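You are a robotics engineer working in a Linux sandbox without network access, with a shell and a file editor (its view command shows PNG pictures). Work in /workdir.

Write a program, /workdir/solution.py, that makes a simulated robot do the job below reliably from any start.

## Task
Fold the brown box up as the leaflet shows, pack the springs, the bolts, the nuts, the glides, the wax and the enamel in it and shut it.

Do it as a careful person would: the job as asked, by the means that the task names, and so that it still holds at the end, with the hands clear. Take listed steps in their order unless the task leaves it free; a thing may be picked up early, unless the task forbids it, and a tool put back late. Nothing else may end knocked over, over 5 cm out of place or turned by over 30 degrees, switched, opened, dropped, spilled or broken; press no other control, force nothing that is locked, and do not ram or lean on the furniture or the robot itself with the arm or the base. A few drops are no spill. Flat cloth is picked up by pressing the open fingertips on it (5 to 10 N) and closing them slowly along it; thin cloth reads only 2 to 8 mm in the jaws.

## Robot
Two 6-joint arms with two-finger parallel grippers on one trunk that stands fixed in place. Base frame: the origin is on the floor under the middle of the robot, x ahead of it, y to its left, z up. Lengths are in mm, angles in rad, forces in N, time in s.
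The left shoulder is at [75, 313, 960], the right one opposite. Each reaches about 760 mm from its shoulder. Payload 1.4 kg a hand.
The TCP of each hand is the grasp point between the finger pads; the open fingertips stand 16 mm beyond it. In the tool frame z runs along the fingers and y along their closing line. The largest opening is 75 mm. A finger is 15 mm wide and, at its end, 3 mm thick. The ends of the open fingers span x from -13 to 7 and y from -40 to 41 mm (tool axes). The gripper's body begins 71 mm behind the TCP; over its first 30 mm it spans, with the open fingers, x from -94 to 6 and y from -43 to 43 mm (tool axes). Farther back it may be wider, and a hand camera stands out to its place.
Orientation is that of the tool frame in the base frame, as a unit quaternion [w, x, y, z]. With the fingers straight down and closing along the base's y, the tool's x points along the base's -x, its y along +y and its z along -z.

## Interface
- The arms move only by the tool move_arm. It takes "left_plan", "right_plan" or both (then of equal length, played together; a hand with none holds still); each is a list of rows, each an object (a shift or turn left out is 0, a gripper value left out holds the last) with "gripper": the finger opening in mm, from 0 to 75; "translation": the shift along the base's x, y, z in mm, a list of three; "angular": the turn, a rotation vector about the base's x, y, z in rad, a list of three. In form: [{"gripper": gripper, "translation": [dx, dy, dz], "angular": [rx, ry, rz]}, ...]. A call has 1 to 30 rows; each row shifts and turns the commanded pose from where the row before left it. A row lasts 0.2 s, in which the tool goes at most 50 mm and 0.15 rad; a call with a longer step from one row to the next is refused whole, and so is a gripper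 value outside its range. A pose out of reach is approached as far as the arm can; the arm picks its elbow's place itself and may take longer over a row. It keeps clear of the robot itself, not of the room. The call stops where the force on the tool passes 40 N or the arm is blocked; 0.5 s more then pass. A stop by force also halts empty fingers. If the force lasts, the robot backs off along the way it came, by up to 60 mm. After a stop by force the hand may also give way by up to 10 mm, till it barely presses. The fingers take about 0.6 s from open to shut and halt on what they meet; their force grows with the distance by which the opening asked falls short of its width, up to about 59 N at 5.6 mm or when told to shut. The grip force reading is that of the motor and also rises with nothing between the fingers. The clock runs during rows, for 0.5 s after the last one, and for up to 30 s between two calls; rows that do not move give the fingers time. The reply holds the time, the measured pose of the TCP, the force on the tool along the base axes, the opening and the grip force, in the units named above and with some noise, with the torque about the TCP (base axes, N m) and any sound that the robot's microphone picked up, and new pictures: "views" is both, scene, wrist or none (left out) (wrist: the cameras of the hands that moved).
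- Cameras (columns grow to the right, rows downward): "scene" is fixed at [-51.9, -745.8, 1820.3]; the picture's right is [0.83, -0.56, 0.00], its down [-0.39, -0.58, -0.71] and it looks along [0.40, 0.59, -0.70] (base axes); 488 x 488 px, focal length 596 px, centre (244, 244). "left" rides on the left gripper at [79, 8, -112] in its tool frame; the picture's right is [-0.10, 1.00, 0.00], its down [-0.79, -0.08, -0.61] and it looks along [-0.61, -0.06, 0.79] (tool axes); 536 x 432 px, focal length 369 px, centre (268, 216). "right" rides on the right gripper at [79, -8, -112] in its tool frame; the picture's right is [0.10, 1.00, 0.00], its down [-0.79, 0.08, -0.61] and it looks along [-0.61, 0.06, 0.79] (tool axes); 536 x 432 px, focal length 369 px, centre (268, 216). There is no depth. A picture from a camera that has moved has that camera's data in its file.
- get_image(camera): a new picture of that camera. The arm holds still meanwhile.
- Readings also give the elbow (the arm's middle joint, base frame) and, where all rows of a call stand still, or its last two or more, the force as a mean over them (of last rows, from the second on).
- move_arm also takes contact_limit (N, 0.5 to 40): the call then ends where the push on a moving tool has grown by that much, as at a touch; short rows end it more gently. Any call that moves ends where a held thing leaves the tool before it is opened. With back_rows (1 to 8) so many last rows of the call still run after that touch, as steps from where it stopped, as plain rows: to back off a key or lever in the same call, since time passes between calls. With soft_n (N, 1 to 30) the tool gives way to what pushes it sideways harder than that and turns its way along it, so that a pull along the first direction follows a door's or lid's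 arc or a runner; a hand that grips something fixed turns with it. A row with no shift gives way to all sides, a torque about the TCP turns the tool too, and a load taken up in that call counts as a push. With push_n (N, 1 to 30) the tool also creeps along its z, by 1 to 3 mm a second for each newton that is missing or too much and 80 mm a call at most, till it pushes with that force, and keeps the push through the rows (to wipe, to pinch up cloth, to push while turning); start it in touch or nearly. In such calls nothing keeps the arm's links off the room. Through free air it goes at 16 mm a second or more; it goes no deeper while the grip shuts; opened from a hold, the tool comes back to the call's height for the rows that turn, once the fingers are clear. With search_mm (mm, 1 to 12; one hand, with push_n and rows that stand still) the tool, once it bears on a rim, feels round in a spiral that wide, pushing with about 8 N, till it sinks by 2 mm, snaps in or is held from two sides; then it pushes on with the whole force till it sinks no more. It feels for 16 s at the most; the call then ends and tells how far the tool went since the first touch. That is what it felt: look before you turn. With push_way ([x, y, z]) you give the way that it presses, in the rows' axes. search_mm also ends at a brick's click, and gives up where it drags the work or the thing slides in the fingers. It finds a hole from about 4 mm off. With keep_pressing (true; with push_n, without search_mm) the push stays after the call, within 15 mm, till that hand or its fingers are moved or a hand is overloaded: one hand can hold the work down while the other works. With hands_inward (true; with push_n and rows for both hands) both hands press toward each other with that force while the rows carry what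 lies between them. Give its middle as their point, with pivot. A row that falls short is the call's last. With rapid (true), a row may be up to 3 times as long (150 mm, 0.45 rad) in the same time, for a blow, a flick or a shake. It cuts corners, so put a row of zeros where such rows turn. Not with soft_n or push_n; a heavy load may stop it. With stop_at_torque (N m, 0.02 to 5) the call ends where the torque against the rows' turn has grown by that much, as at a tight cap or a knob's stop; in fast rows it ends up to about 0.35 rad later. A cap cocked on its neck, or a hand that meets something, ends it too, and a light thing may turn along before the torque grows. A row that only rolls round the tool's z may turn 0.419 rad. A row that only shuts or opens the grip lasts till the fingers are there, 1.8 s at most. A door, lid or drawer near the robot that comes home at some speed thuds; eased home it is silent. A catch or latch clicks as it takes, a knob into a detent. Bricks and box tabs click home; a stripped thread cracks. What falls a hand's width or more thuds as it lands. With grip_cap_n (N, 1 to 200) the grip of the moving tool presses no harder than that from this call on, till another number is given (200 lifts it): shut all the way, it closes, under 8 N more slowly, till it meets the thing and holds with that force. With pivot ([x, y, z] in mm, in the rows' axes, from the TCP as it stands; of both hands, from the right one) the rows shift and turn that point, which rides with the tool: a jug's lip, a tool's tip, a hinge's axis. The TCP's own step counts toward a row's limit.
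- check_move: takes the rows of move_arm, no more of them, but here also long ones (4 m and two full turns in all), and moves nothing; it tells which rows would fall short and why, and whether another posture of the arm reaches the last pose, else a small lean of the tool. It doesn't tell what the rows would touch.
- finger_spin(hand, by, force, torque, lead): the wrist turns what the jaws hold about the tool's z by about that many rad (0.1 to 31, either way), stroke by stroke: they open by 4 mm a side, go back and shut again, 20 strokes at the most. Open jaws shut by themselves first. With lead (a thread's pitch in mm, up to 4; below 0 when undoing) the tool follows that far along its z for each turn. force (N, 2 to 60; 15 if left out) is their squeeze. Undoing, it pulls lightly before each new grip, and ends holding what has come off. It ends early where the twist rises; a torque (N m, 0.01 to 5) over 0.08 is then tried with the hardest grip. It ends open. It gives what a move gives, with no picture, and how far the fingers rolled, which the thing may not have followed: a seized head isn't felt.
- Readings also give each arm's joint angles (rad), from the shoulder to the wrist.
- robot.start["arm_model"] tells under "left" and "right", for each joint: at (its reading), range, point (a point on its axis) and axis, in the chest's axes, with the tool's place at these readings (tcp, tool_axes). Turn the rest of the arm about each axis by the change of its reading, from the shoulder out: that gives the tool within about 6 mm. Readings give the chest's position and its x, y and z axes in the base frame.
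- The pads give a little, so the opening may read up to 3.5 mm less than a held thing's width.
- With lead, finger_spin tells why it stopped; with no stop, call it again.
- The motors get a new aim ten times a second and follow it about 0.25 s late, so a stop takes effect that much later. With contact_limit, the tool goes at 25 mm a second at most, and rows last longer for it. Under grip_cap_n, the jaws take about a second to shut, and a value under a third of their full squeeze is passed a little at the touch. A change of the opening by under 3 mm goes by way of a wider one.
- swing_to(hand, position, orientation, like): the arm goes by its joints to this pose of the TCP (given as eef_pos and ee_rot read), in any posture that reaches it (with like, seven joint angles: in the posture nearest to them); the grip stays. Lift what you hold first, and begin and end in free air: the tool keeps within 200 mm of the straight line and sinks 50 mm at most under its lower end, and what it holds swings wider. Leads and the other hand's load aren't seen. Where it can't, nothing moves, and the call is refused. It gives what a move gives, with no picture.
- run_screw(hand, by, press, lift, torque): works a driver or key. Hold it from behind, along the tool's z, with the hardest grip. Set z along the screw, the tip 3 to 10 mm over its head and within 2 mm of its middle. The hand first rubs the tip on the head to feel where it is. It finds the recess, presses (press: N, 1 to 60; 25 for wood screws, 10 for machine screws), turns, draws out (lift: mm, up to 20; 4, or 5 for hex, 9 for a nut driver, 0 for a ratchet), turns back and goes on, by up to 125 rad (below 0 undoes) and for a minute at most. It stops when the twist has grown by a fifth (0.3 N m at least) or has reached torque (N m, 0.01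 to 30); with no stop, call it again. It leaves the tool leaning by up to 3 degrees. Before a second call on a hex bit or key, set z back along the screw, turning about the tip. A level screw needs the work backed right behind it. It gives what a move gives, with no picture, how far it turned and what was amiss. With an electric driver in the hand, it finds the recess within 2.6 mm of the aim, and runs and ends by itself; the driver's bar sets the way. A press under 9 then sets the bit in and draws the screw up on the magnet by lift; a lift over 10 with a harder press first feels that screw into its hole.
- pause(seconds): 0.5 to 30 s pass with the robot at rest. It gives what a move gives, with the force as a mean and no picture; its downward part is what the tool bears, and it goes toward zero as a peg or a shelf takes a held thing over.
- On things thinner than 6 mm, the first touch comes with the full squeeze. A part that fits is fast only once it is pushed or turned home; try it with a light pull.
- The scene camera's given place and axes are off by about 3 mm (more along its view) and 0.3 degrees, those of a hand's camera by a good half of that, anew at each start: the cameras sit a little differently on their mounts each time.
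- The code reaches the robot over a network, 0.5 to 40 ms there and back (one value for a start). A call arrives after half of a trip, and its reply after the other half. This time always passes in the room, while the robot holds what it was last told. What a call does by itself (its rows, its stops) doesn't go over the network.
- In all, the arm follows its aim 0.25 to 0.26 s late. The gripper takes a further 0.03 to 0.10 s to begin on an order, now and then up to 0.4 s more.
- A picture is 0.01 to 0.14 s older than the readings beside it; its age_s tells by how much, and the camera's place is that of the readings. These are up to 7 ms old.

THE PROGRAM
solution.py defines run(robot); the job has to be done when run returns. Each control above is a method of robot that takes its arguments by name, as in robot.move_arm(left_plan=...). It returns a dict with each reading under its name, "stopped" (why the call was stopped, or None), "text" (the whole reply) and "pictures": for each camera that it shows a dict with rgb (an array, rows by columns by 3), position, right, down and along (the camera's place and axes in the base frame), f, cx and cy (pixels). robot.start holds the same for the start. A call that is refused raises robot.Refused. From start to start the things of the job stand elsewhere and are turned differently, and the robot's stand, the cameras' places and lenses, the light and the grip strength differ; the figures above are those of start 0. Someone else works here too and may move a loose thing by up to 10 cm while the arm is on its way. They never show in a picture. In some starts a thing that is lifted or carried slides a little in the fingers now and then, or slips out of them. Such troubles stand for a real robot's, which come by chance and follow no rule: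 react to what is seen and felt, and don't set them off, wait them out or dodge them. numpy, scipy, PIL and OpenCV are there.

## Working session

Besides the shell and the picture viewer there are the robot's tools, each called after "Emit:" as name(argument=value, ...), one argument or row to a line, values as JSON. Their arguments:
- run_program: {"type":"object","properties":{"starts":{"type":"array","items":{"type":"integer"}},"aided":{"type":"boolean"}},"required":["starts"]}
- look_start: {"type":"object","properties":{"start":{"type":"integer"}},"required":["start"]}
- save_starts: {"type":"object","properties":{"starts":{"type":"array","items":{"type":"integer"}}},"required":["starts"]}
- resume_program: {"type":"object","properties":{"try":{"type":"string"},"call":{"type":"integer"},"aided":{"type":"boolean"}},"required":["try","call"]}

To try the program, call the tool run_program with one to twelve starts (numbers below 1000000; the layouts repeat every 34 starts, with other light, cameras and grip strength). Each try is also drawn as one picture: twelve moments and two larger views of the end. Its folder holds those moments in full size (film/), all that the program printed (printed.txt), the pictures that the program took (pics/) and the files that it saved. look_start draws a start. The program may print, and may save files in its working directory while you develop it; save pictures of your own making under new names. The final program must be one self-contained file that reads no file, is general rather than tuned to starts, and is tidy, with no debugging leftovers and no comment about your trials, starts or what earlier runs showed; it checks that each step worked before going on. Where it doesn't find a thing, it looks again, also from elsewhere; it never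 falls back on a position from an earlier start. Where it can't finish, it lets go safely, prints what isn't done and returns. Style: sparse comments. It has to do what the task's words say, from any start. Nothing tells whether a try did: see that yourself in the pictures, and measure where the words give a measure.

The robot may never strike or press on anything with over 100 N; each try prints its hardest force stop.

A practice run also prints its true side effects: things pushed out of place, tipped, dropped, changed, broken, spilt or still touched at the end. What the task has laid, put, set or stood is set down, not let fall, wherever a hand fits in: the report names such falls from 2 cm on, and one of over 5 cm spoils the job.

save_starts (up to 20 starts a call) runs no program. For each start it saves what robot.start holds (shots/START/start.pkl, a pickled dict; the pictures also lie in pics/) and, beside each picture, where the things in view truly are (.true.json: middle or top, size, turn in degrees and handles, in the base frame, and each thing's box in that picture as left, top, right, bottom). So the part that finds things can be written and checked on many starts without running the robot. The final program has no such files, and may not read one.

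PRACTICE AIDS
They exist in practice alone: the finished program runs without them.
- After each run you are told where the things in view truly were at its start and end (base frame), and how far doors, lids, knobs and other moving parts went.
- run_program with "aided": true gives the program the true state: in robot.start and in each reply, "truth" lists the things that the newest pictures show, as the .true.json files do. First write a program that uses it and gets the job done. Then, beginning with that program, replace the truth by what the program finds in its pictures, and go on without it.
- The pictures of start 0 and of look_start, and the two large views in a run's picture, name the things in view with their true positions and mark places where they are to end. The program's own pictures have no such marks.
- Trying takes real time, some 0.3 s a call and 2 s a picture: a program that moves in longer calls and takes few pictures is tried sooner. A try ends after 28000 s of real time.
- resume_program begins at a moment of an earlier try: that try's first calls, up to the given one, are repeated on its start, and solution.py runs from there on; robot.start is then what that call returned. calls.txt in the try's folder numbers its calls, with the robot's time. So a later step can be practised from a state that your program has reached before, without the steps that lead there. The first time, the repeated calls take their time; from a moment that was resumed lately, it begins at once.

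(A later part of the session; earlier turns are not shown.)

```bash
cd /workdir/dev; sed -n 250,272p fold.py; cat pack.py; cat s.sh p.sh; ls /workdir; ls /workdir/runs 2>/dev/null | tail -15
```

```text
                    return Way(Q @ (m * 152.8, n * 122, 1.5) + t, R, 0)
                yield abs(tilt) / 5 + abs(self.angle[name] - 90) / 3, s, [(way(91), self.shape(**{side: 91}))], way
        found = self.planner().best(options())
        if not found:
            raise Trouble('no room for the hand')
        *_, s, _, way = found[0]
        print('  plan seat', side, found[0][:4])  #D
        self.park(OTHER[s])
        self.travel(s, way(self.angle[side]), grip_cap_n=10)
        self.look(s)
        above, down = way(self.angle[side]), way(91)
        rig.reach(s, above.by(UP * 6), tol=1.5, step=20)
        rig.go({s: [above, down.but(force=(0, 0, -5))]}, step=3, rest=3)
        rig.wait(6)
        rig.show('seated', s)  #D
        peek(self, s, side)  #D
        rig.go({s: [down, down.by(UP * 15), down.by(UP * 50)]}, step=8)
        self.look(s, {side: (60, 100)})

    def roll_front(self, name):
        """Pushes the raised inner wall up and over the ears; the outer finger takes the front wall along, and the jaws shut on both."""
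        rig = self.rig
        front, bend = self.angle['front'], self.angle['top'] + self.angle['inner']


# where each item goes if the hand can get there: x, y and turn in the box
SLOTS = {'springs': (52, 20, 90), 'bolts': (-54, 47, 0), 'nuts': (1, 50, 90), 'glides': (-54, -3, 0), 'wax': (12, -55, 0), 'enamel': (-50, -58, 0)}
ROOM = vec(-84, -78, 0), vec(84, 72, 46)
FINGER_RIM = SKIN.reshape(-1, 5, 2, 3)[::2, ::4].reshape(-1, 3)
PAD = vec(-2, 0, 11)


def fingers(grip):
    rim = FINGER_RIM + (0, grip / 2, 0)
    return np.r_[rim, rim * (1, -1, 1)]


def fits_in(item):
    """Whether an item in the box's frame leaves room for the lid, its wings and its flap."""
    skin = item.skin()
    return (skin.min(0) > ROOM[0] - (8, 11, 20)).all() and (skin.max(0) < ROOM[1] + (8, 7, 5)).all()


class Tray:
    """The open box and what lies in it as a map of heights, and the places in it for a held item."""

    def __init__(self, rig, item, packed, margin=3):
        self.rig, self.name, self.on_edge, self.known = rig, item.name, item.tilt() > 60, {}
        x, y = np.mgrid[-250:250, -250:250]
        self.height = np.where((abs(x) > 94) | (y > 83) | (y < -86) & (abs(x) > 36), 59, 3).astype(np.float32)
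        self.booked = np.zeros_like(self.height)
        for other, (x, y, deg) in SLOTS.items():
            if other in packed:
                self.paint(self.height, packed[other], packed[other].skin()[:, 2].max(), margin)
                self.paint(self.booked, packed[other], .7, margin + 4)
            elif other != item.name:
                self.paint(self.booked, Item(other, vec(x, y, 0), swivel(UP, deg)), 1, 4)

    def paint(self, plane, item, value, margin):
        hull = cv2.convexHull(np.rint(item.skin()[:, 1::-1] + 250).astype(np.int32))
        mask = cv2.dilate(cv2.fillConvexPoly(np.zeros(plane.shape, np.uint8), hull, 1), cv2.getStructuringElement(cv2.MORPH_ELLIPSE, (2 * margin + 1,) * 2))
        np.maximum(plane, mask * np.float32(value), out=plane)

    def under(self, plane, spots, points):
        i, j = [np.rint(a[:, :2]).astype(int) @ (500, 1) for a in (spots + 250, points.clip(-160, 160))]
        return plane.ravel()[i[:, None] + j]

    def place(self, s, held, width):
        """The cost and the hand's way of the best place for an item held as given in tool axes, or None."""
        key = s, width, *np.rint(np.r_[held.c / 3, abs(held.R[:, 2]) * 12, held.R[0, 2] * held.R[2, 2] * 12, abs(held.R[1, 0]) * (not is_round(held.name))])
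            self.known[key] = self.search(s, held, width)

    def search(self, s, held, width):
        best = (45, None)
        for pitch in sorted(range(-42, 43, 7), key=lambda deg: held.out_of(0, DOWN @ ry(np.radians(deg))).tilt()):
            R = DOWN @ ry(np.radians(pitch))
            item = held.out_of(0, R)
            tilt, fall = item.tilt(), item.c[2] - item.toppled().c[2]
            price = abs(pitch) / 25 + (tilt / 5 + fall / 4 if tilt < 48 and fall < 14 else 22 if tilt > 80 and self.on_edge else 99)
            for yaw in range(0, 360, 15) if price < best[0] else ():
                best = min(best, self.at_turn(s, held, width, swivel(UP, yaw) @ R, price), key=lambda b: b[0])
        return best if best[1] else None

    def at_turn(self, s, held, width, R, price):
        rig, item = self.rig, held.out_of(0, R)
        foot = vec(*item.c[:2], item.skin()[:, 2].min())
        flat = item.toppled().skin() - foot
        body, hand = np.r_[item.skin()[::2] - foot, flat], np.r_[fingers(width + 12), PALM] @ R.T - foot
        low, high = (ROOM[0] - body.min(0))[:2], (ROOM[1] - body.max(0))[:2]
        corners = grid(*[np.linspace(a, b, 3) for a, b in zip(low, high)], (3,))
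        margin = vec(*[min(ik(s, rig.F @ (p - foot + UP * h) + rig.o, rig.F @ R)[1] + h / 2e3 for h in (0, 110)) for p in corners]).reshape(3, 3)
        if margin.max() < .1:
            return 99, None
        spots = grid(*[np.linspace(a, b, 25) for a, b in zip(low, high)], (0,))
        blend = np.maximum(0, 1 - abs(np.linspace(0, 2, 25)[:, None] - np.arange(3)))
        margin = (blend @ margin @ blend.T).ravel()
        below = self.under(self.height, spots, body)
        spots[:, 2] = below.max(1)
        borne = (below > spots[:, 2:] - 2).mean(1)
        lift = np.maximum((self.under(self.height, spots, hand) - hand[:, 2]).max(1) - spots[:, 2], 0)
        cost = price + np.linalg.norm(spots[:, :2] - SLOTS[self.name][:2], axis=1) / 20 + lift + np.maximum(.25 - margin, 0) * 30
        cost += np.where(spots[:, 2] > 4, 20 * (1.35 - borne), 10 * self.under(self.booked, spots, body).mean(1))
        cost += 99 * ((margin < .1) | (lift > 6) | (borne < .75) | (spots[:, 2] + flat[:, 2].max() > ROOM[1][2]))
        k = cost.argmin()
        return cost[k], Way(spots[k] + UP * lift[k] - foot, R, at=(0, 0, 0))


def in_hand(item, w, axis):
    """An item in tool axes, once the jaws have centred it and squared its given axis with them."""
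    held = item.into(w.tcp(), w.R)
    a = w.R.T @ axis
    square = turn(np.cross(a, (0, 1, 0)) * np.sign(a[1]))
    return Item(item.name, held.c * (1, 0, 1), square @ held.R)


def grasps(item, height_under):
    """Ways of putting the open fingers round an item: cost, way, the item's axis between them and its width."""
    k = abs(item.R[2]).argmax()
    if is_round(item.name):
        axes = [(item.R @ level(deg), item.half[0]) for deg in range(0, 360, 20)] + [(item.R[:, 2] * m, item.half[2]) for m in (1, -1)]
    else:
        axes = [(item.R[:, j] * m, item.half[j]) for j in range(3) for m in (1, -1)]
    for axis, half in axes:
        if half > 31 or abs(axis[2]) > .65:
            continue
        lean = np.degrees(np.arcsin(abs(axis[2])))
        for follow in (1, .5) if lean > 8 else (0,):
            y = unit(axis * (1, 1, follow))
            upright = aim(y * y[2] - UP, np.cross(UP, y))
            for pitch in (0, -14, 14, -26, 26, -34, 34, -41, 41):
                for spare in (13, 8):
                    w = Way(item.c, upright @ ry(np.radians(pitch)), min(75, 2 * (half + spare)), at=PAD)
                    P = np.r_[fingers(w.grip), fingers(2 * half)] @ w.R.T + w.tcp()
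                    lift = max(0, (height_under(P) + 3 - P[:, 2]).max() / -upright[2, 2])
                    if lift < (item.half[2] - 1 if k == 2 else 6):
                        cost = lift * .8 + abs(pitch) / 12 + lean * (1.2 - follow) / 4 + (13 - w.grip / 2 + half) * .7
                        yield cost, w.by(-upright[:, 2] * lift), axis, 2 * half


def backed(w, mm):
    return w.by(-w.R[:, 2] * mm)


class Packer(Bench):
    carrier = None

    def height_under(self, P):
        return np.where(within(PARTS['near wing'][3], P), 3, ground(P @ self.rig.F.T + self.rig.o, self.board) - self.rig.o[2])

    def raised(self, w, mm):
        """The way moved up, square to its closing line. From under the stand's edge a hand comes out along its fingers."""
        if (self.rig.F @ w.p + self.rig.o)[0] < 215 and w.R[0, 2] < 0:
            return backed(w, -mm / w.R[2, 2])
        return w.by(unit(UP - w.R[:, 1] * w.R[2, 1]) * mm)

    def standing(self):
        return {name: frame for name, frame in self.shape().items() if name.split()[0] in ('near', 'far', 'front', 'top', 'inner') and 'wing' not in name}

    def choose(self, name, tray, keep=None):
        """The best grasp from which the item can also be put in the box: hand, way, axis and width. keep is a grasp to stay near."""
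        rig, item = self.rig, self.loose[name].into(self.rig.o, self.rig.F)
        planner, walls, best = self.planner(name), self.standing(), (60, None)
        options = [(cost + (np.linalg.norm(log(w.R @ keep[1].R.T)) * 8 + 9 * (s != keep[0]) if keep else 0), s, w, axis, width)
                   for cost, w, axis, width in grasps(item, self.height_under) for s in SIGN if ik(s, rig.F @ w.tcp() + rig.o, rig.F @ w.R)[1] > 0]
        for cost, s, w, axis, width in sorted(options, key=lambda o: o[0]):
            if cost + 1 > best[0] or best[1] and len(tray.known) > 6:
                break
            room = planner.rate(s, [(w, walls), (backed(w, 40).but(grip=75), walls), (backed(w, 90).but(grip=75), walls)], clear_of_tip=64)[0]
            room = min(room, panel_gap(fingers(w.grip) @ w.R.T + w.tcp(), walls) - 3)
            cost += max(0, 12 - room) * .7
            if room > 0 and cost + 1 < best[0]:
                place = tray.place(s, in_hand(item, w, axis), width)
                if place and cost + place[0] < best[0]:
                    best = cost + place[0], (s, w, axis, width)
                    note = f'cost {cost:.1f}+{place[0]:.1f} room {room:.0f}'  #D
        if best[1]: print('  choose', name, best[1][0], note, 'z', best[1][1].R[:, 2] * 57, 'x', best[1][1].R[:, 0], best[1][1].grip, best[1][3])  #D
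        return best[1]

    def screens(self):
        """The upper halves of the walls, which may hide items."""
        walls = [np.c_[PARTS[name][3], np.zeros(len(PARTS[name][3]))] @ Q.T + t for name, (Q, t) in self.standing().items()]
        return [np.maximum(P, (-1e3, -1e3, 27)) @ self.rig.F.T + self.rig.o for P in walls if P[:, 2].max() > 27]

    def spot(self, name, view):
        """Notes where a view shows an item, if it does."""
        item = find_item(name, [view], self.board, self.loose[name])
        report_item(self, name, item, 'spot')  #D
        self.loose[name] = item or self.loose[name]
        return item

    def glance(self, name, s):
        self.rig.snap([s], 'wrist')
        return self.spot(name, Shot(self.rig, s).view(self.rig.cal[s], screens=self.screens()))

    def peer(self, name, place, roll=0, tilt=0):
        """Looks for an item at a place with the nearer hand."""
        rig = self.rig
        s = 'left' if (rig.F @ place + rig.o)[1] > 0 else 'right'
        shot = self.look_at(s, place, roll, tilt, (-35, 0, 128))
        return shot and self.spot(name, shot.view(rig.cal[s], screens=self.screens()))

    def locate(self, name):
        """Looks for an item where it was, then over the whole bench."""
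        rig, known = self.rig, self.loose[name]
        if known and any(self.peer(name, known.into(rig.o, rig.F).c, roll, tilt) for roll, tilt in ((30, 0), (-40, 10))):
            return
        for s in SIGN:
            self.park(s)
        rig.snap(SIGN, 'scene')
        if self.spot(name, self.scene_view(self.screens())):
            self.peer(name, self.loose[name].into(rig.o, rig.F).c)
            return
        places = grid((-170, 0, 170), (440, 260, 80, -100, -280, -460, -620), (0,))
        start = known.into(rig.o, rig.F).c if known else vec(0, 0, 0)
        if not any(self.peer(name, place) for place in sorted(places, key=lambda p: np.linalg.norm(p - start))):
            raise Trouble(f'the {name} cannot be found')

    def lower(self, s, w, height):
        """Comes down on w in short steps; gives the height at which something bore the hand, or 0."""
        rig = self.rig
        free = rig.push(s)[2]
        for h in np.arange(0, height - 2, 6)[::-1]:
            ok = rig.go({s: self.raised(w, h)}, step=6, rest=2)
            above = rig.here(s, w.at, True).p[2] - w.p[2]
            rig.show(f'lower {h} free {free:.1f}', s)  #D
            if not ok or free - rig.push(s)[2] > 7 and above > h + 1:
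                return max(above, 0)
        return 0

    def nudge(self, name):
        """Drags an item that cannot be gripped where it lies toward the middle of an arm's reach."""
        rig, item = self.rig, self.loose[name].into(self.rig.o, self.rig.F)
        s = 'left' if self.loose[name].c[1] > 0 else 'right'
        planner, walls, bearing = self.planner(name), self.standing(), self.bearing(s, item.c)
        hand = fingers(0)

        def options():
            for course in range(0, 360, 30):
                d = level(bearing + course)
                swept = (item.skin()[::3] + np.arange(0, 101, 20)[:, None, None] * d).reshape(-1, 3)
                x, y, _ = rig.F @ (item.c + d * 90) + rig.o - (60, 300 * SIGN[s], 0)
                cost = abs(np.hypot(x, y) - 380) / 10 + max(0, 220 - x) / 5 + max(0, y + 300 * SIGN[s] + 170 - rig.wall) / 3
                cost += 20 * ((self.height_under(swept) - swept[:, 2]).max() > 8 and item.tilt() < 5)
                cost += 20 * (min([other.gaps(swept).min() for other in planner.items] + [panel_gap(swept, walls)]) < 4)
                for tilt in (0, 20, -20, 30, -30, 38, 44):
                    for roll in (0, -50, 50, -95, 95):
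                        R = swivel(np.cross(level(bearing), UP), tilt) @ aim(-UP, level(bearing + 180 + roll))

                        def way(mm, R=R, d=d):
                            P = (hand - TIP) @ R.T + (*(item.c + d * mm)[:2], 0)
                            return Way((*(item.c + d * mm)[:2], (np.maximum(self.height_under(P), self.height_under(P + d * 10)) + 3 - P[:, 2]).max()), R, 0)
                        first = next(mm for mm in range(-20, -140, -5) if item.gaps(hand @ R.T + way(mm).tcp()).min() > 7 or mm < -130)
                        if first > -90:
                            yield cost + abs(tilt) / 6, s, [(way(mm).by(UP * h), walls) for mm in (first, first + 100) for h in (0, 100)], (way, first)
        found = planner.best(options())
        if not found or found[0][1] < 0:
            raise Trouble(f'the {name} cannot be reached')
        way, first = found[0][-1]
        print('  nudge', name, found[0][:3], way(first).p, way(first + 100).p, way(0).R[:, 2] * 57, way(0).R[:, 0])  #D
        self.park(OTHER[s])
        self.travel(s, way(first), grip_cap_n=10)
        rig.reach(s, way(first).by(UP * 30), tol=2, step=20)
        if self.lower(s, way(first), 30) < 5:
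            for mm in range(first + 25, first + 101, 25):
                rig.go({s: [way(k) for k in (mm - 17, mm - 8, mm)]}, step=5, rest=1)
                rig.show('drag', s)  #D
                if np.linalg.norm(rig.here(s).p - way(mm).p) > 16:
                    break
        now = rig.here(s)
        rig.go({s: [now.by(unit(way(first).p - way(0).p) * 8), now.by(unit(way(first).p - way(0).p) * 8 + UP * 40)]}, step=10)
        self.loose[name] = Item(name, item.c + (now.p - way(first).p) * (.8, .8, 0), item.R).out_of(rig.o, rig.F)

    def pick(self, name, tray):
        """Grips an item and lifts it; gives the hand, the item in its axes and the width, or None."""
        rig, choice = self.rig, self.choose(name, tray)
        if not choice:
            return self.nudge(name)
        for back in (90, 40):
            for _ in range(3):
                s, w, axis, width = choice
                look = backed(w, back).but(grip=75)
                if np.linalg.norm(log(rig.here(s).R @ w.R.T)) > .3 or np.linalg.norm(rig.here(s, w.at).p - look.p) > 70:
                    self.park(OTHER[s])
                    self.travel(s, backed(w, 90).but(grip=75), grip_cap_n=25)
                rig.go({s: look}, step=20, rest=3)
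                if not self.glance(name, s) and back == 90 and not self.peer(name, w.p):
                    return
                choice = self.choose(name, tray, choice)
                if not choice:
                    return
                if choice[0] == s and np.linalg.norm(choice[1].p - w.p) < 12 and np.linalg.norm(log(choice[1].R @ w.R.T)) < .3:
                    break
        s, w, axis, width = choice
        rig.reach(s, self.raised(w, 24), tol=1.5, step=15, grip_cap_n=25)
        above = self.lower(s, w, 24)
        if above < 5:
            shut = self.raised(w, above + (above > 0)).but(grip=0)
            held = in_hand(self.loose[name].into(rig.o, rig.F), rig.here(s), axis)
            rig.go({s: shut}, rest=7)
            print('  grip', name, rig.last[s + '_grip_width'], width)  #D
            if -6 < rig.last[s + '_grip_width'] - width < 5:
                self.carrier = s
                if rig.go({s: [self.raised(shut, 30), backed(self.raised(shut, 30), 45)]}, step=10) and rig.last[s + '_grip_width'] > width - 6:
                    return s, held, width
                return self.set_down()
        self.let_go(s, w.grip)

    def let_go(self, s, grip):
        rig = self.rig
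        now = rig.here(s, loaded=True)
        rig.go({s: now}, step=4)
        rig.go({s: now.but(grip=min(grip, 75))}, rest=4)
        clear = self.raised(now, 30)
        clear = clear.by(UP * max(0, 70 - clear.p[2]))
        rig.go({s: [self.raised(now, 10), self.raised(now, 30), clear, backed(clear, 15).but(grip=75)]}, step=12, rest=3)
        self.carrier = None

    def set_down(self):
        """Lowers what a hand still carries onto whatever is under it."""
        rig, s = self.rig, self.carrier
        now = rig.here(s)
        if rig.last[s + '_grip_width'] > 8:
            self.lower(s, self.raised(now, -now.p[2] - 8), now.p[2] + 8)
        self.let_go(s, rig.last[s + '_grip_width'] + 12)

    def put(self, name, s, held, width, tray):
        """Sets the held item down in the box. Where it lands on another's edge, it tries again with more room."""
        rig, placed = self.rig, tray.place(s, held, width)
        for margin in (7, 11, None):
            if not placed:
                break
            w = placed[1]
            hang = max(((TIP - held.skin()) @ R[2]).max() for R in (rig.here(s).R, w.R))
            if not self.travel(s, w, height=75 + hang, rest=2):
                break
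            self.look(s)
            if not rig.reach(s, self.raised(w, 26), tol=1.5, step=15) or rig.last[s + '_grip_width'] < width - 6:
                break
            placed = self.lower(s, w, 26) > 9 and margin and Tray(rig, self.loose[name], self.packed, margin).place(s, held, width)
            if not placed:
                self.carrier = None
        now = rig.here(s, loaded=True)
        self.loose[name] = held.out_of(now.tcp(), now.R).toppled().out_of(rig.o, rig.F)
        report_item(self, name, self.loose[name], 'put')  #D
        if self.carrier:
            self.set_down()
        else:
            self.let_go(s, width + 12)

    def pack(self, name):
        rig, seen = self.rig, False
        for _ in range(8):
            if not seen:
                self.locate(name)
            item = self.loose[name].into(rig.o, rig.F)
            if fits_in(item):
                self.packed[name] = item
                del self.loose[name]
                return
            tray = Tray(rig, item, self.packed)
            got = self.pick(name, tray)
            if got:
                self.put(name, *got, tray)
            seen = got and self.glance(name, got[0])
        raise Trouble(f'the {name} did not go into the box')
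#!/bin/bash
# s.sh RUN stage [starts]: the looks, peeks and plans of one stage
r=$1; st=$2; shift 2
for d in $( [ $# -gt 0 ] && for k in "$@"; do echo /workdir/runs/${r}_start$k; done || ls -d /workdir/runs/${r}_start* ); do echo "#### $d" | sed 's/.*start/#### /'
awk -v s="$st" '/^== /{on=($2==s)} on' $d/out.txt | grep -vE ' at \[|fit ' | sed -E "s/'//g; s/ OFF \{\}//; s/ NEW \{\}//; s/ tilt 0 / /; s/\{\} ?//; s/ +/ /g; s/\[ /[/g; s/ front ear/F/g; s/ back ear/B/g; s/ z \[.*//; s/moved \[[^]]*\] //; s/\. / /g" | cut -c1-${W:-170}; done
#!/bin/bash
cd /workdir/runs; d=$(ls -d ${1:-0}* | tail -1); cut -c1-${2:-170} $d/out.txt
__pycache__
dev
pics
runs
shots
solution.py
start0
053_start9
054_start18
054_start9
055_start1
055_start11
055_start14
055_start17
055_start18
055_start19
055_start2
055_start3
055_start6
055_start7
055_start8
055_start9
```

```bash
cd /workdir/dev; W=200 ./s.sh 055 wings 1 8 11 6 2 17 19 14 18 | cut -c1-200
```

```text
#### 1
== wings 476 1250
 plan far wing right room 14.9 place 0
485 look 157 0.72 err [1.2 -1.3] -0.0 OFF {farB: 89/-41.1}
497 look 126 0.74 err [0.6 0.2] -0.2 {far wing: -1/16.6 s4} OFF {farB: 89/-41.0}
509 look 96 0.59 err [1 -0.1] -0.6 {far wing: 25/28.3 s3} OFF {farB: 89/-41.0}
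 plan near wing right room 7.6 place 0
519 look 151 0.93 err [1.2 1.7] -0.2 OFF {farB: 90/-41.0}
529 look 95 0.72 err [0.8 1.7] -0.0 {near wing: 4/12.9 s6} OFF {farB: 89/-41.0}
539 look 88 0.66 err [0.5 1.3] 0.3 {near wing: 17/23.4 s6} OFF {farB: 89/-40.9}
 plan flap right room 14.5 place 30
548 look 146 0.66 err [1.9 -0.6] 0.3 OFF {near wing: 18/23.3, far wing: 23/28.2, farB: 90/-40.9}
558 look 139 0.75 err [-1.1 -1.3] 0.1 {flap: 19/17.4 s4} OFF {near wing: 18/23.3, far wing: 24/28.2, nearB: 91/86.1, farB: 90/-40.9}
 plan far wing right room 13.6 place 0
568 look 107 0.54 err [0.7 -1.2] -0.2 OFF {farB: 91/-40.9}
605 peek far wing {far wing: 168.8}
607 look 122 0.63 err [0.7 -2.2] -0.0 {far wing: 98/101.1 s6} OFF {farB: 91/-40.8}
 plan near wing right room 4.7 place 0
617 look 123 0.76 err [0.4 2 ] 0.4 OFF {near wing: 17/23.2, farB: 91/-40.8}
643 peek near wing {near wing: 146.2, nearB: 89.3}
645 look 117 0.70 err [1 1.] -0.0 {near wing: 95/95.8 s4} OFF {farB: 91/-40.7}
 plan flap right room 13.9 place 0
654 look 125 0.76 err [-1.8 -0.3] -0.2 OFF {far wing: 95/101.0, farB: 90/-40.7}
677 peek flap {flap: 131.8}
679 look 126 0.77 err [-1.6 -0.5] -0.3 {flap: 81/78.3 s5} OFF {far wing: 95/100.9, farB: 91/-40.6}
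#### 8
== wings 470 1263
 plan far wing right room 12.1 place 0
478 look 140 0.65 err [1 0.7] -0.0 OFF {inner: 92/87.2}
488 look 91 0.54 err [3.4 -0 ] -0.1 {far wing: 25/14.8 s4} OFF {inner: 92/87.2}
 plan near wing right room 7.6 place 30
497 look 110 0.66 err [0.6 2.5] 0.2 OFF {inner: 92/87.2, far wing: 25/14.8}
509 look 112 0.86 err [0.6 1.1] 0.3 {near wing: -0/16.8 s1} OFF {inner: 92/87.2, far wing: 24/14.8}
521 look 88 0.67 err [-0.2 1.7] 0.4 {near wing: 20/28.7 s3} OFF {inner: 92/87.2, far wing: 24/14.7}
 plan flap right room 13.9 place 0
531 look 145 0.72 err [-0.6 0.8] 0.3 OFF {inner: 92/87.2, near wing: 20/28.7}
543 look 117 0.67 err [1.9 -0.4] 0.4 {flap: 16/17.8 s4} OFF {inner: 92/87.2, near wing: 19/28.6}
 plan far wing right room 11.0 place 0
552 look 125 0.68 err [0.1 0.8] 0.5 OFF {inner: 92/87.2, near wing: 21/28.6}
588 peek far wing {far wing: 162.1}
590 look 161 0.89 err [0.5 -0.6] 0.1 {far wing: 97/97.4 s7} OFF {inner: 92/87.2, near wing: 23/28.5}
 plan near wing right room 12.1 place 30
599 look 140 0.93 err [-1.2 1.8] 0.2 OFF {inner: 92/87.2, near wing: 19/28.5}
622 peek near wing {near wing: 155.3}
624 look 136 0.93 err [1.3 0.6] 0.4 {near wing: 93/93.0 s4} OFF {inner: 92/87.2}
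 plan flap right room 14.5 place 0
633 look 159 0.92 err [-1.7 0.4] 0.4 OFF {inner: 92/87.2}
652 peek flap {flap: 130.8}
654 look 142 0.84 err [-0.9 -0.6] 0.4 {flap: 82/78.0 s5} OFF {inner: 92/87.2}
#### 11
== wings 452 1223
 plan far wing right room 13.8 place 0
460 look 145 0.66 err [2.3 -1.1] -0.2 OFF {far: 89/84.7, farF: 90/-63.7, farB: 88/-42.5}
470 look 117 0.73 err [2.4 0.8] -0.1 {far wing: 18/17.8 s5} OFF {far: 89/84.7, farF: 90/-63.7, farB: 88/-42.5}
 plan near wing right room 9.9 place -30
477 look 149 0.92 err [1.4 0.5] 0.1 OFF {far: 89/84.7, farF: 90/-63.7, farB: 88/-42.5}
485 look 79 0.57 err [2.4 0.9] 0.3 {near wing: -1/2.1 s2} OFF {far: 89/84.7, nearB: 85/89.3, farF: 90/-63.7, farB: 88/-42.5}
496 look 68 0.49 err [2.1 1.2] -0.7 {near wing: 27/19.2 s5} OFF {far: 89/84.7, nearB: 84/89.3, farF: 90/-63.7, farB: 88/-42.4}
 plan flap right room 14.9 place 0
503 look 139 0.77 err [1.1 -0.2] -0.3 OFF {far: 89/84.7, near wing: 27/19.2, nearB: 83/89.3, farF: 90/-63.7, farB: 87/-42.4}
513 look 115 0.77 err [1.2 -0.4] -0.4 {flap: 16/16.7 s9} OFF {far: 89/84.7, near wing: 26/19.2, nearB: 84/89.3, farF: 90/-63.7, farB: 86/-42.4}
 plan far wing right room 14.8 place 0
520 look 148 0.83 err [0.8 -0.2] -0.3 OFF {far: 89/84.7, near wing: 28/19.1, nearB: 84/89.3, farF: 90/-63.7, farB: 87/-42.4}
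543 peek far wing {far wing: 159.9}
545 look 143 0.84 err [1.1 -0.2] -0.2 {far wing: 94/94.9 s6} OFF {far: 89/84.6, near wing: 30/19.1, nearB: 84/89.3, farF: 90/-63.7, farB: 87/-42.3}
 plan near wing right room 9.9 place -60
552 look 96 0.77 err [-0.3 -0.6] -0.3 OFF {far: 89/84.6, near wing: 25/19.1, nearB: 83/89.3, farF: 90/-63.7, farB: 87/-42.3}
571 peek near wing {near wing: 19.5}
573 look 85 0.65 err [1 0.5] 0.1 {near wing: 21/19.5 s4} OFF {far: 89/84.7, nearB: 82/89.3, farF: 90/-63.7, farB: 87/-42.3}
 plan flap right room 15.0 place 0
580 look 127 0.83 err [0.2 -0.5] -0.2 OFF {far: 89/84.6, nearB: 82/89.3, farF: 90/-63.7, farB: 87/-42.3}
602 peek flap {flap: 133.2}
604 look 123 0.84 err [1.2 0 ] -0.4 {flap: 82/79.0 s4} OFF {far: 89/84.6, nearB: 81/89.3, farF: 90/-63.7, farB: 87/-42.2}
 plan near wing left room 4.1 place 0
612 look 133 0.74 err [3.2 -0.3] -0.1 OFF {far: 89/84.6, nearB: 82/89.3, farF: 90/-63.7, farB: 83/-42.2}
634 peek near wing {near wing: 160.1}
636 look 95 0.54 err [3.9 -0.1] -0.1 {near wing: 98/98.1 s4} OFF {far: 89/84.6, nearB: 82/89.3, farF: 90/-63.7, farB: 83/-42.2}
#### 6
== wings 532 1447
 plan far wing right room 14.5 place 60
538 look 124 0.88 err [2.2 0 ] -0.4 OFF {far: 89/84.7, farF: 90/-63.5, farB: -3/-41.7}
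547 look 92 0.71 err [3.6 -0.1] -0.5 {far wing: 8/8.7 s1} OFF {far: 89/84.7, farF: 90/-63.5, farB: -3/-41.7}
559 look 94 0.71 err [3.9 -0.4] -0.4 {far wing: 8/12.8 s1} OFF {far: 89/84.7, farF: 90/-63.5, farB: -3/-41.6}
571 look 93 0.71 err [4.1 0 ] -0.6 {far wing: 15/16.5 s0} OFF {far: 89/84.7, farF: 90/-63.5, farB: -3/-41.6}
 plan near wing left room 7.8 place 0
580 look 113 0.47 err [0.4 -0.2] -0.4 OFF {far: 89/84.7, farF: 90/-63.1, farB: -3/-41.6}
590 look 116 0.47 err [1.1 0 ] -0.5 {near wing: 15/13.5 s3} OFF {far: 89/84.7, nearB: 89/84.2, farF: 90/-63.1, farB: -3/-41.6}
 plan flap right room 13.8 place 0
598 look 125 0.74 err [1.4 -0.5] -0.4 OFF {far: 89/84.6, farF: 90/-62.9, farB: -3/-41.6}
610 look 102 0.73 err [2.9 -0.1] -0.4 {flap: 13/15.6 s4} OFF {far: 89/84.7, farF: 90/-62.9, farB: -3/-41.6}
 plan far wing right room 13.8 place 30
620 look 130 0.84 err [1.9 -0.3] -0.3 OFF {far: 89/84.6, farF: 90/-62.9, farB: -3/-41.5}
652 peek far wing {far wing: 103.4}
654 look 108 0.73 err [2.5 0.7] -0.9 {far wing: 84/83.7 s6} OFF {far: 89/84.6, farF: 90/-62.9, farB: -3/-41.4}
 plan near wing left room 10.5 place 0
666 look 133 0.57 err [0.2 1.1] 0.3 OFF {far: 89/84.8, farF: 90/-63.6, farB: -3/-41.4}
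689 peek near wing {near wing: 157.7}
691 look 118 0.55 err [0.2 -1.1] 0.1 {near wing: 94/94.5 s5} OFF {far: 89/84.8, nearB: 89/84.1, farF: 90/-63.6, farB: -3/-41.4}
 plan flap right room 14.9 place 0
699 look 137 0.76 err [1.3 -0.9] 0.1 OFF {far: 89/84.7, farF: 90/-63.5, farB: -3/-41.4}
721 peek flap {flap: 132.0}
723 look 117 0.77 err [2 -0.4] -0.6 {flap: 79/78.3 s0} OFF {far: 89/84.7, farF: 90/-63.4, farB: -3/-41.3}
 plan far wing right room 7.5 place 60
732 look 113 0.75 err [2.7 -1 ] -0.6 OFF {far: 89/84.7, farF: 90/-63.4, farB: -3/-41.3}
751 peek far wing {flap: 57.1, far wing: 160.5}
753 look 86 0.55 err [2.9 -2 ] -0.3 {far wing: 103/103.5 s6} OFF {far: 89/84.7, flap: 75/62.9, farF: 90/-63.4, farB: -3/-41.3} NEW {flap: 62.9}
#### 2
== wings 523 1455
 plan far wing right room 13.8 place 0
531 look 126 0.67 err [1.8 -0.4] -0.2 OFF {far: 89/84.7, farF: 90/-63.4}
543 look 120 0.83 err [2.1 -0.2] -0.1 {far wing: 20/15.6 s4} OFF {far: 89/84.7, farF: 90/-63.4}
 plan near wing right room 7.6 place -60
553 look 109 0.85 err [1.3 0.4] -0.3 OFF {far: 89/84.7, far wing: 20/15.6, farF: 90/-63.4}
560 look 83 0.71 err [1.6 1.2] -0.3 {near wing: -0/0.1 s3} OFF {far: 89/84.7, far wing: 20/15.6, farF: 90/-63.4}
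568 look 78 0.69 err [2.6 0.2] -0.5 {near wing: -1/0.1 s2} OFF {far: 89/84.7, far wing: 20/15.6, farF: 90/-63.4}
575 look 80 0.71 err [2.2 1.3] -0.5 {near wing: -1/0.1 s2} OFF {far: 89/84.7, far wing: 20/15.6, farF: 90/-63.4}
 plan flap right room 12.1 place 0
585 look 129 0.67 err [0.6 -0.2] -0.5 OFF {far: 89/84.7, farF: 90/-63.4}
594 look 101 0.65 err [2.5 -0.3] -0.5 {flap: 16/14.9 s6} OFF {far: 89/84.7, farF: 90/-63.4}
 plan near wing right room 13.8 place -30
603 look 115 0.74 err [1 0.5] -0.3 OFF {far: 89/84.6, farF: 90/-63.4}
613 look 87 0.66 err [2.6 0.3] -0.5 {near wing: -0/0.1 s1} OFF {far: 89/84.6, flap: 10/14.9, farF: 90/-63.4}
620 look 109 0.82 err [1.8 1 ] -0.3 {near wing: -1/0.1 s1} OFF {far: 89/84.6, farF: 90/-63.4}
628 look 95 0.72 err [2.2 0 ] -0.3 {near wing: -0/0.1 s1} OFF {far: 89/84.7, flap: 10/14.9, farF: 90/-63.4}
 plan near wing left room 11.0 place 30
639 look 128 0.53 err [1.4 -1.4] -0.2 OFF {far: 89/84.7, farF: 90/-63.0}
651 look 114 0.50 err [1.3 -2.5] -0.3 {near wing: 3/9.0 s3} OFF {far: 89/84.7, farF: 90/-63.0}
662 look 110 0.46 err [0.9 1.5] -0.3 {near wing: 16/13.5 s3} OFF {far: 89/84.7, farF: 90/-63.0}
 plan far wing right room 13.0 place 60
673 look 119 0.74 err [3.3 -1.4] -0.1 OFF {far: 89/84.7, flap: 6/14.9, near wing: 21/13.5, farF: 90/-62.6}
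696 peek far wing {far wing: 168.3}
698 look 101 0.67 err [1.5 -1.3] 0.4 {far wing: 99/99.6 s5} OFF {far: 89/84.7, flap: -0/14.9, near wing: 21/13.6, farF: 90/-62.6}
 plan near wing right room 9.7 place -60
708 look 81 0.55 err [1 0.5] 0.1 OFF {far: 89/84.6, flap: -0/14.9, near wing: 18/13.6, farF: 90/-62.6}
741 peek near wing {near wing: 58.3}
743 look 74 0.52 err [1.5 0.4] -0.2 {near wing: 58/58.3 s4} OFF {far: 89/84.6, flap: -0/15.0, farF: 90/-62.6}
 plan flap right room 14.3 place 60
752 look 111 0.62 err [0.8 0.8] 0.1 OFF {far: 89/84.7, flap: -0/15.0, nearB: 92/87.5, farF: 90/-62.6}
764 look 79 0.51 err [0.6 0.3] 0.1 {flap: 20/22.0 s3} OFF {far: 89/84.7, farF: 90/-62.6}
 plan near wing right room 9.9 place -30
774 look 115 0.83 err [0.7 1.3] 0.1 OFF {far: 89/84.6, flap: 13/22.0, farF: 90/-62.6}
795 peek near wing {near wing: 159.5}
797 look 110 0.83 err [0.8 -0.3] -0.4 {near wing: 95/96.2 s4} OFF {far: 89/84.6, farF: 90/-62.6}
 plan flap right room 13.9 place 0
806 look 98 0.60 err [-0.5 -0.2] -0.5 OFF {far: 89/84.6, farF: 90/-62.6}
829 peek flap {flap: 138.8}
831 look 98 0.71 err [0.2 1.5] -1.1 {flap: 83/83.6 s3} OFF {far: 89/84.6, far wing: 95/99.4, farF: 90/-62.6}
#### 17
== wings 492 1318
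 plan far wing right room 13.8 place 0
500 look 168 0.85 err [0.8 0.2] 0.4 
512 look 104 0.69 err [0.5 0.8] 0.4 {far wing: 15/14.2 s3}
 plan near wing right room 11.0 place 30
521 look 137 0.75 err [-0.3 -0.8] 0.1 
533 look 95 0.57 err [-0.2 1.2] 0.1 {near wing: 20/13.4 s3}
 plan flap right room 14.9 place 0
542 look 144 0.86 err [0.5 0.2] 0.3 OFF {near wing: 18/13.4}
553 look 88 0.60 err [-0.2 0.9] 0.2 {flap: 14/12.8 s4}
 plan far wing right room 13.8 place 30
560 look 151 0.73 err [2.4 -0.5] 0.2 
583 peek far wing {far wing: 158.7}
585 look 154 0.77 err [2.1 -0.3] -0.4 {far wing: 94/94.5 s5} OFF {flap: 21/12.8}
 plan near wing right room 9.9 place -60
594 look 113 0.86 err [1 0.1] -0.2 
613 peek near wing {near wing: 146.7}
615 look 86 0.67 err [-1.5 0.9] 0.1 {near wing: 92/90.7 s5}
 plan flap right room 15.0 place 0
625 look 119 0.89 err [0.4 0.2] 0.2 
643 peek flap {flap: 125.5}
645 look 104 0.86 err [-0.4 -1.1] 0.4 {flap: 76/74.1 s3}
#### 19
== wings 822 1957
 plan far wing right room 11.7 place 0
831 look 168 0.84 err [-1.6 0.1] 0.7 OFF {front: 90/4.7, top: 84/-0.8, inner: 100/-0.6}
843 look 164 0.88 err [-0.3 -0.9] 0.6 {far wing: 12/12.2 s2} OFF {front: 90/4.7, top: 84/-0.8, inner: 100/-0.6}
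 plan near wing right room 6.0 place 0
851 look 119 0.81 err [0.7 0.6] 0.4 OFF {front: 90/4.7, top: 84/-0.8, inner: 100/-0.6}
863 look 85 0.73 err [-0.4 2 ] 0.6 {near wing: 19/15.9 s4} OFF {near: 83/87.1, front: 91/4.7, top: 84/-0.8, inner: 100/-0.6}
 plan flap right room 13.9 place 0
870 look 150 0.82 err [-0.6 -0.7] 0.4 OFF {front: 90/4.7, top: 84/-0.8, inner: 100/-0.6}
882 look 120 0.74 err [1.1 -0.6] 0.6 {flap: 16/15.3 s5} OFF {near: 83/87.1, front: 90/4.7, top: 84/-0.8, inner: 100/-0.6}
 plan far wing right room 13.9 place 0
890 look 116 0.64 err [-0.2 0.8] 0.6 OFF {front: 90/4.7, top: 84/-0.8, inner: 100/-0.6, farB: 88/92.0}
918 peek far wing {far wing: 82.9}
920 look 127 0.70 err [0.9 -1 ] -0.0 {far wing: 83/82.9 s7} OFF {front: 90/4.7, top: 84/-0.8, inner: 100/-0.6, nearB: 78/82.2, farB: 88/91.9}
 plan near wing right room 10.7 place 0
928 look 151 0.93 err [-0.7 0.2] 0.1 OFF {front: 90/4.7, top: 84/-0.8, inner: 100/-0.6, near wing: 11/15.9, nearB: 77/82.2, farB: 88/91.9}
958 peek near wing {near wing: 159.8}
960 look 101 0.67 err [-0.2 -0.2] 0.5 {near wing: 96/97.1 s4} OFF {front: 90/4.7, top: 84/-0.8, inner: 100/-0.6, nearB: 77/82.2, farB: 88/91.9}
 plan flap right room 15.0 place 30
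970 look 129 0.78 err [-0.3 0.7] 0.4 OFF {front: 90/5.0, top: 84/-0.8, inner: 100/-0.6, nearF: 89/85.2, nearB: 77/82.1, farB: 88/91.9}
996 peek flap {flap: 28.0}
998 look 115 0.71 err [1.1 1.4] 0.3 {flap: 21/28.0 s6} OFF {near: 82/86.9, front: 91/5.0, top: 84/-0.8, inner: 101/-0.6, nearF: 90/85.2, nearB: 77/82.1, farB: 87/91.8}
 plan far wing right room 6.4 place 30
1008 look 135 0.76 err [0.2 1.5] 0.4 OFF {front: 91/5.0, top: 85/-0.8, inner: 101/-0.6, nearF: 90/85.2, nearB: 77/82.1, farB: 87/91.8}
1043 peek far wing {far wing: 89.4}
1045 look 141 0.81 err [-0 0.] 0.7 {far wing: 83/82.8 s5} OFF {front: 90/5.0, top: 85/-0.8, inner: 101/-0.6, nearF: 89/85.2, nearB: 76/82.0, farB: 87/91.7}
 plan flap right room 14.5 place 0
1055 look 125 0.70 err [0.1 0.8] 0.6 OFF {near: 82/86.9, front: 90/5.0, top: 85/-0.8, inner: 101/-0.6, nearF: 90/85.2, nearB: 77/82.0, farB: 87/91.7}
1080 peek flap {flap: 133.8}
1082 look 124 0.75 err [1.3 0.4] -0.2 {flap: 82/78.8 s4} OFF {near: 82/86.9, front: 90/5.0, top: 85/-0.8, inner: 101/-0.6, nearF: 90/85.2, nearB: 77/82.0, farB: 87/91.7}
 plan far wing right room 6.2 place -30
1090 look 135 0.84 err [0.1 0.7] -0.1 OFF {front: 90/5.0, top: 85/-0.8, inner: 101/-0.6, nearF: 90/85.2, nearB: 77/82.0, farB: 87/91.7}
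1126 peek far wing {far wing: 172.0}
1128 look 119 0.73 err [-0.4 0.2] 0.1 {far wing: 100/103.6 s7} OFF {near: 82/86.7, front: 90/5.0, top: 85/-0.8, inner: 101/-0.6, nearF: 90/85.2, nearB: 77/82.0, farB: 86/91.6}
#### 14
== wings 483 1252
 plan far wing right room 12.2 place 0
489 look 126 0.73 err [-1.2 -1.1] 0.8 OFF {near: 89/84.6, nearF: 90/-62.0, farB: -1/-38.5}
496 look 85 0.52 err [2.1 0.3] 0.9 {far wing: 2/0.1 s2} OFF {near: 89/84.6, nearF: 90/-62.0, farB: -1/-38.5}
505 look 132 0.86 err [-1.1 -0.9] -0.0 {far wing: 0/0.1 s3} OFF {near: 89/84.6, nearF: 90/-62.0, farB: -1/-38.4}
515 look 86 0.54 err [-1.6 -2.1] 0.1 {far wing: 3/0.1 s2} OFF {near: 89/84.6, nearF: 90/-62.0, farB: -1/-38.4}
 plan near wing right room 12.7 place -30
525 look 135 0.92 err [1.1 0.3] -0.3 OFF {near: 89/84.5, nearF: 90/-62.0, farB: -1/-38.4}
535 look 84 0.59 err [0.9 0.1] 0.2 {near wing: 16/15.3 s5} OFF {near: 89/84.5, nearF: 90/-62.0, farB: -1/-38.4}
 plan flap right room 12.1 place 30
542 look 152 0.80 err [-0.6 -0.2] -0.0 OFF {near: 89/84.5, nearF: 90/-62.0, farB: -1/-38.4}
554 look 123 0.78 err [0.2 -1.8] -0.1 {flap: 15/15.1 s8} OFF {near: 89/84.5, nearF: 90/-62.0, farB: -1/-38.3}
 plan far wing right room 11.6 place 30
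561 look 117 0.79 err [-1.3 -2.7] 0.3 OFF {near: 89/84.5, nearF: 90/-62.0, farB: -1/-38.3}
570 look 121 0.87 err [-0.8 -2.5] 0.2 {far wing: 0/0.1 s5} OFF {near: 89/84.5, nearF: 90/-62.0, farB: -1/-38.3}
579 look 123 0.87 err [-0.7 -2.2] 0.1 {far wing: 0/0.1 s3} OFF {near: 89/84.5, nearF: 90/-62.0, farB: -1/-38.3}
589 look 117 0.85 err [-0.8 -2.6] 0.1 {far wing: 4/0.1 s6} OFF {near: 89/84.5, nearF: 90/-62.0, farB: -1/-38.3}
 plan far wing right room 12.1 place 60
596 look 130 0.87 err [-1.4 -1.9] 0.3 OFF {near: 89/84.5, nearF: 90/-62.0, farB: -1/-38.2}
606 look 108 0.72 err [-0.1 -1.8] 0.5 {far wing: -2/1.6 s2} OFF {near: 89/84.5, nearF: 90/-62.0, farB: -1/-38.2}
616 look 121 0.86 err [-0.2 -1.8] -0.0 {far wing: 0/1.2 s3} OFF {near: 89/84.5, nearF: 90/-62.0, farB: -1/-38.2}
625 look 125 0.85 err [-0.3 -2.4] 0.3 {far wing: 1/1.7 s1} OFF {near: 89/84.5, nearF: 90/-62.0, farB: -1/-38.2}
 plan near wing right room 10.7 place 0
635 look 83 0.63 err [-0.7 -0.4] 0.3 OFF {near: 89/84.4, nearF: 90/-62.0, farB: -1/-38.2}
660 peek near wing {near wing: 160.2}
662 look 72 0.63 err [-0.3 -0.6] 0.6 {near wing: 95/96.0 s2} OFF {near: 89/84.5, nearF: 90/-62.0, farB: -1/-38.2}
 plan flap right room 14.3 place 30
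669 look 143 0.83 err [-0.1 -0.4] 0.5 OFF {near: 89/84.5, nearF: 90/-62.0, farB: -1/-38.1}
690 peek flap {flap: 134.2}
692 look 138 0.80 err [1 -2.3] 0.5 {flap: 83/79.6 s3} OFF {near: 89/84.5, nearF: 90/-62.0, farB: -1/-38.1}
 plan far wing right room 5.3 place -30
700 look 80 0.79 err [0.6 -2.5] -0.3 OFF {near: 89/84.5, nearF: 90/-62.0, farB: -1/-38.1}
710 look 67 0.77 err [0.1 -0.8] 0.7 {far wing: 4/0.1 s-0} OFF {near: 89/84.5, nearF: 90/-62.0, farB: -1/-38.0}
719 look 63 0.74 err [-0.1 -2.3] 0.5 {far wing: 11/0.1 s-2} OFF {near: 89/84.5, nearF: 90/-62.0, farB: -1/-38.0}
 plan far wing right room 1.0 place 0
726 look 106 0.79 err [-1.7 -1.8] 0.4 OFF {near: 89/84.5, near wing: 98/104.7, far wing: 11/0.1, nearF: 90/-62.0, farB: -1/-38.0} NEW {near wing: 104.7}
 STOP stopped in row 19 (right hand): the force on the tool passed its limit []
far wing: a hand was stopped
747 look 158 0.81 err [-0.6 -0.6] 0.5 {far wing: 1/0.3 s6} OFF {near: 89/84.6, nearF: 90/-61.3, farB: -1/-38.0} NEW {near wing: 96.0}
!! wings the far wing does not stay up
#### 18
== wings 528 1396
 plan far wing right room 13.9 place 30
534 look 125 0.84 err [3.4 0.1] 0.5 OFF {far: 89/84.7, farF: 90/-62.7}
544 look 118 0.85 err [4.5 0.5] 0.5 {far wing: -1/0.1 s-1} OFF {far: 89/84.7, farF: 90/-62.7}
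552 look 116 0.84 err [3.9 0.3] -0.4 {far wing: 1/0.1 s-1} OFF {far: 89/84.7, farF: 90/-62.7}
560 look 92 0.65 err [3.8 -0.4] -0.4 {far wing: -1/0.1 s-0} OFF {far: 89/84.7, farF: 90/-62.7}
 plan near wing right room 14.6 place -30
569 look 112 0.68 err [4.1 0 ] -0.2 OFF {far: 89/84.6, farF: 90/-62.7}
577 look 106 0.74 err [2.5 1.3] 0.0 {near wing: 22/0.1 s2} OFF {far: 89/84.6, farF: 90/-62.7}
 plan flap right room 13.8 place 30
586 look 151 0.80 err [2.5 -0.2] 0.1 OFF {far: 89/84.6, near wing: 22/0.1, farF: 90/-62.7}
596 look 100 0.63 err [3.5 -0.1] 0.2 {flap: 16/13.9 s9} OFF {far: 89/84.6, near wing: 22/0.2, farF: 90/-62.7}
 plan far wing right room 12.5 place 60
604 look 106 0.79 err [3.2 -0.9] 0.3 OFF {far: 89/84.6, near wing: 22/0.2, farF: 90/-62.0}
614 look 100 0.81 err [3.4 -0.6] 0.4 {far wing: 0/0.1 s2} OFF {far: 89/84.6, near wing: 22/0.2, farF: 90/-61.7}
624 look 93 0.74 err [3 -0.5] 0.4 {far wing: 0/0.1 s-0} OFF {far: 89/84.5, near wing: 24/0.2, farF: 90/-61.5}
635 look 100 0.79 err [3.2 -0.2] 0.5 {far wing: -0/0.1 s0} OFF {far: 89/84.5, near wing: 24/0.3, farF: 90/-61.4}
 plan far wing right room 8.1 place 0
645 look 121 0.77 err [3.8 -1 ] 0.6 OFF {far: 89/84.5, flap: 7/14.0, near wing: 19/0.3, farF: 90/-61.5}
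656 look 100 0.75 err [3.7 -0.4] 0.6 {far wing: 0/0.1 s-1} OFF {far: 89/84.5, flap: 5/14.0, near wing: 18/0.3, farF: 90/-61.5}
666 look 96 0.75 err [3.2 1 ] -0.1 {far wing: 8/0.1 s2} OFF {far: 89/84.5, flap: 5/14.0, near wing: 17/0.3, farF: 90/-61.5}
676 look 94 0.73 err [4.1 2 ] -0.2 {far wing: 1/0.1 s2} OFF {far: 89/84.5, flap: 5/14.0, near wing: 17/0.3, farF: 90/-61.5}
 plan flap right room 13.8 place 60
684 look 132 0.69 err [2.7 -1.2] -0.1 OFF {far: 89/84.5, flap: 5/14.0, near wing: 16/0.3, farF: 90/-61.5}
696 look 118 0.79 err [1.9 -0.4] 0.2 {flap: 21/22.1 s8} OFF {far: 89/84.5, near wing: 14/0.4, farF: 90/-61.5}
 plan near wing right room 14.9 place 0
705 look 75 0.50 err [0.8 0.5] 0.1 OFF {far: 89/84.5, near wing: 11/0.4, farF: 90/-61.5}
725 peek near wing {near wing: 0.3}
727 look 119 0.76 err [2.2 -0.2] 0.3 {near wing: 9/0.3 s1} OFF {far: 89/84.5, farF: 90/-61.5}
 plan flap right room 15.0 place 30
736 look 120 0.79 err [4.1 -2.7] 0.4 OFF {far: 89/84.5, flap: 27/22.0, near wing: 8/0.3, farF: 90/-61.5}
759 peek flap {flap: 130.4}
761 look 90 0.60 err [3.4 -2.1] 0.7 {flap: 78/76.3 s3} OFF {far: 89/84.5, near wing: 8/0.3, farF: 90/-61.5}
 plan far wing right room 4.4 place 60
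772 look 104 0.85 err [4.2 -0.4] 0.5 OFF {far: 89/84.5, near wing: 5/0.3, farF: 90/-61.3}
782 look 87 0.86 err [3 -1.7] 0.9 {far wing: 1/0.1 s1} OFF {far: 89/84.5, near wing: 6/0.3, farF: 90/-61.3}
792 look 87 0.86 err [4.1 -1.5] -0.1 {far wing: 1/0.1 s2} OFF {far: 89/84.5, near wing: 6/0.3, farF: 90/-61.0}
802 look 82 0.82 err [5.4 -0.5] -0.1 {far wing: 1/0.1 s-2} OFF {far: 89/84.5, near wing: 7/0.3, farF: 90/-61.2}
 plan near wing right room 8.2 place 0
812 look 122 0.80 err [1.8 1 ] 0.1 OFF {far: 89/84.5, near wing: 7/0.3, farF: 90/-61.0}
822 look 88 0.83 err [3.1 -0.7] 0.1 {near wing: 6/0.1 s-2} OFF {far: 89/84.5, farF: 90/-61.0}
832 look 98 0.78 err [-0.4 -0.6] 0.5 {near wing: 25/10.7 s3} OFF {far: 89/84.5, farF: 90/-61.0}
 plan near wing right room 9.9 place -30
842 look 103 0.64 err [2.7 -0.3] 0.4 OFF {far: 89/84.5, near wing: 17/10.7, farF: 90/-61.0}
878 peek near wing {near wing: 167.1}
880 look 104 0.66 err [3 -1.1] -0.1 {near wing: 100/99.7 s4} OFF {far: 89/84.5, farF: 90/-61.0}
!! wings the far wing does not stay up
```

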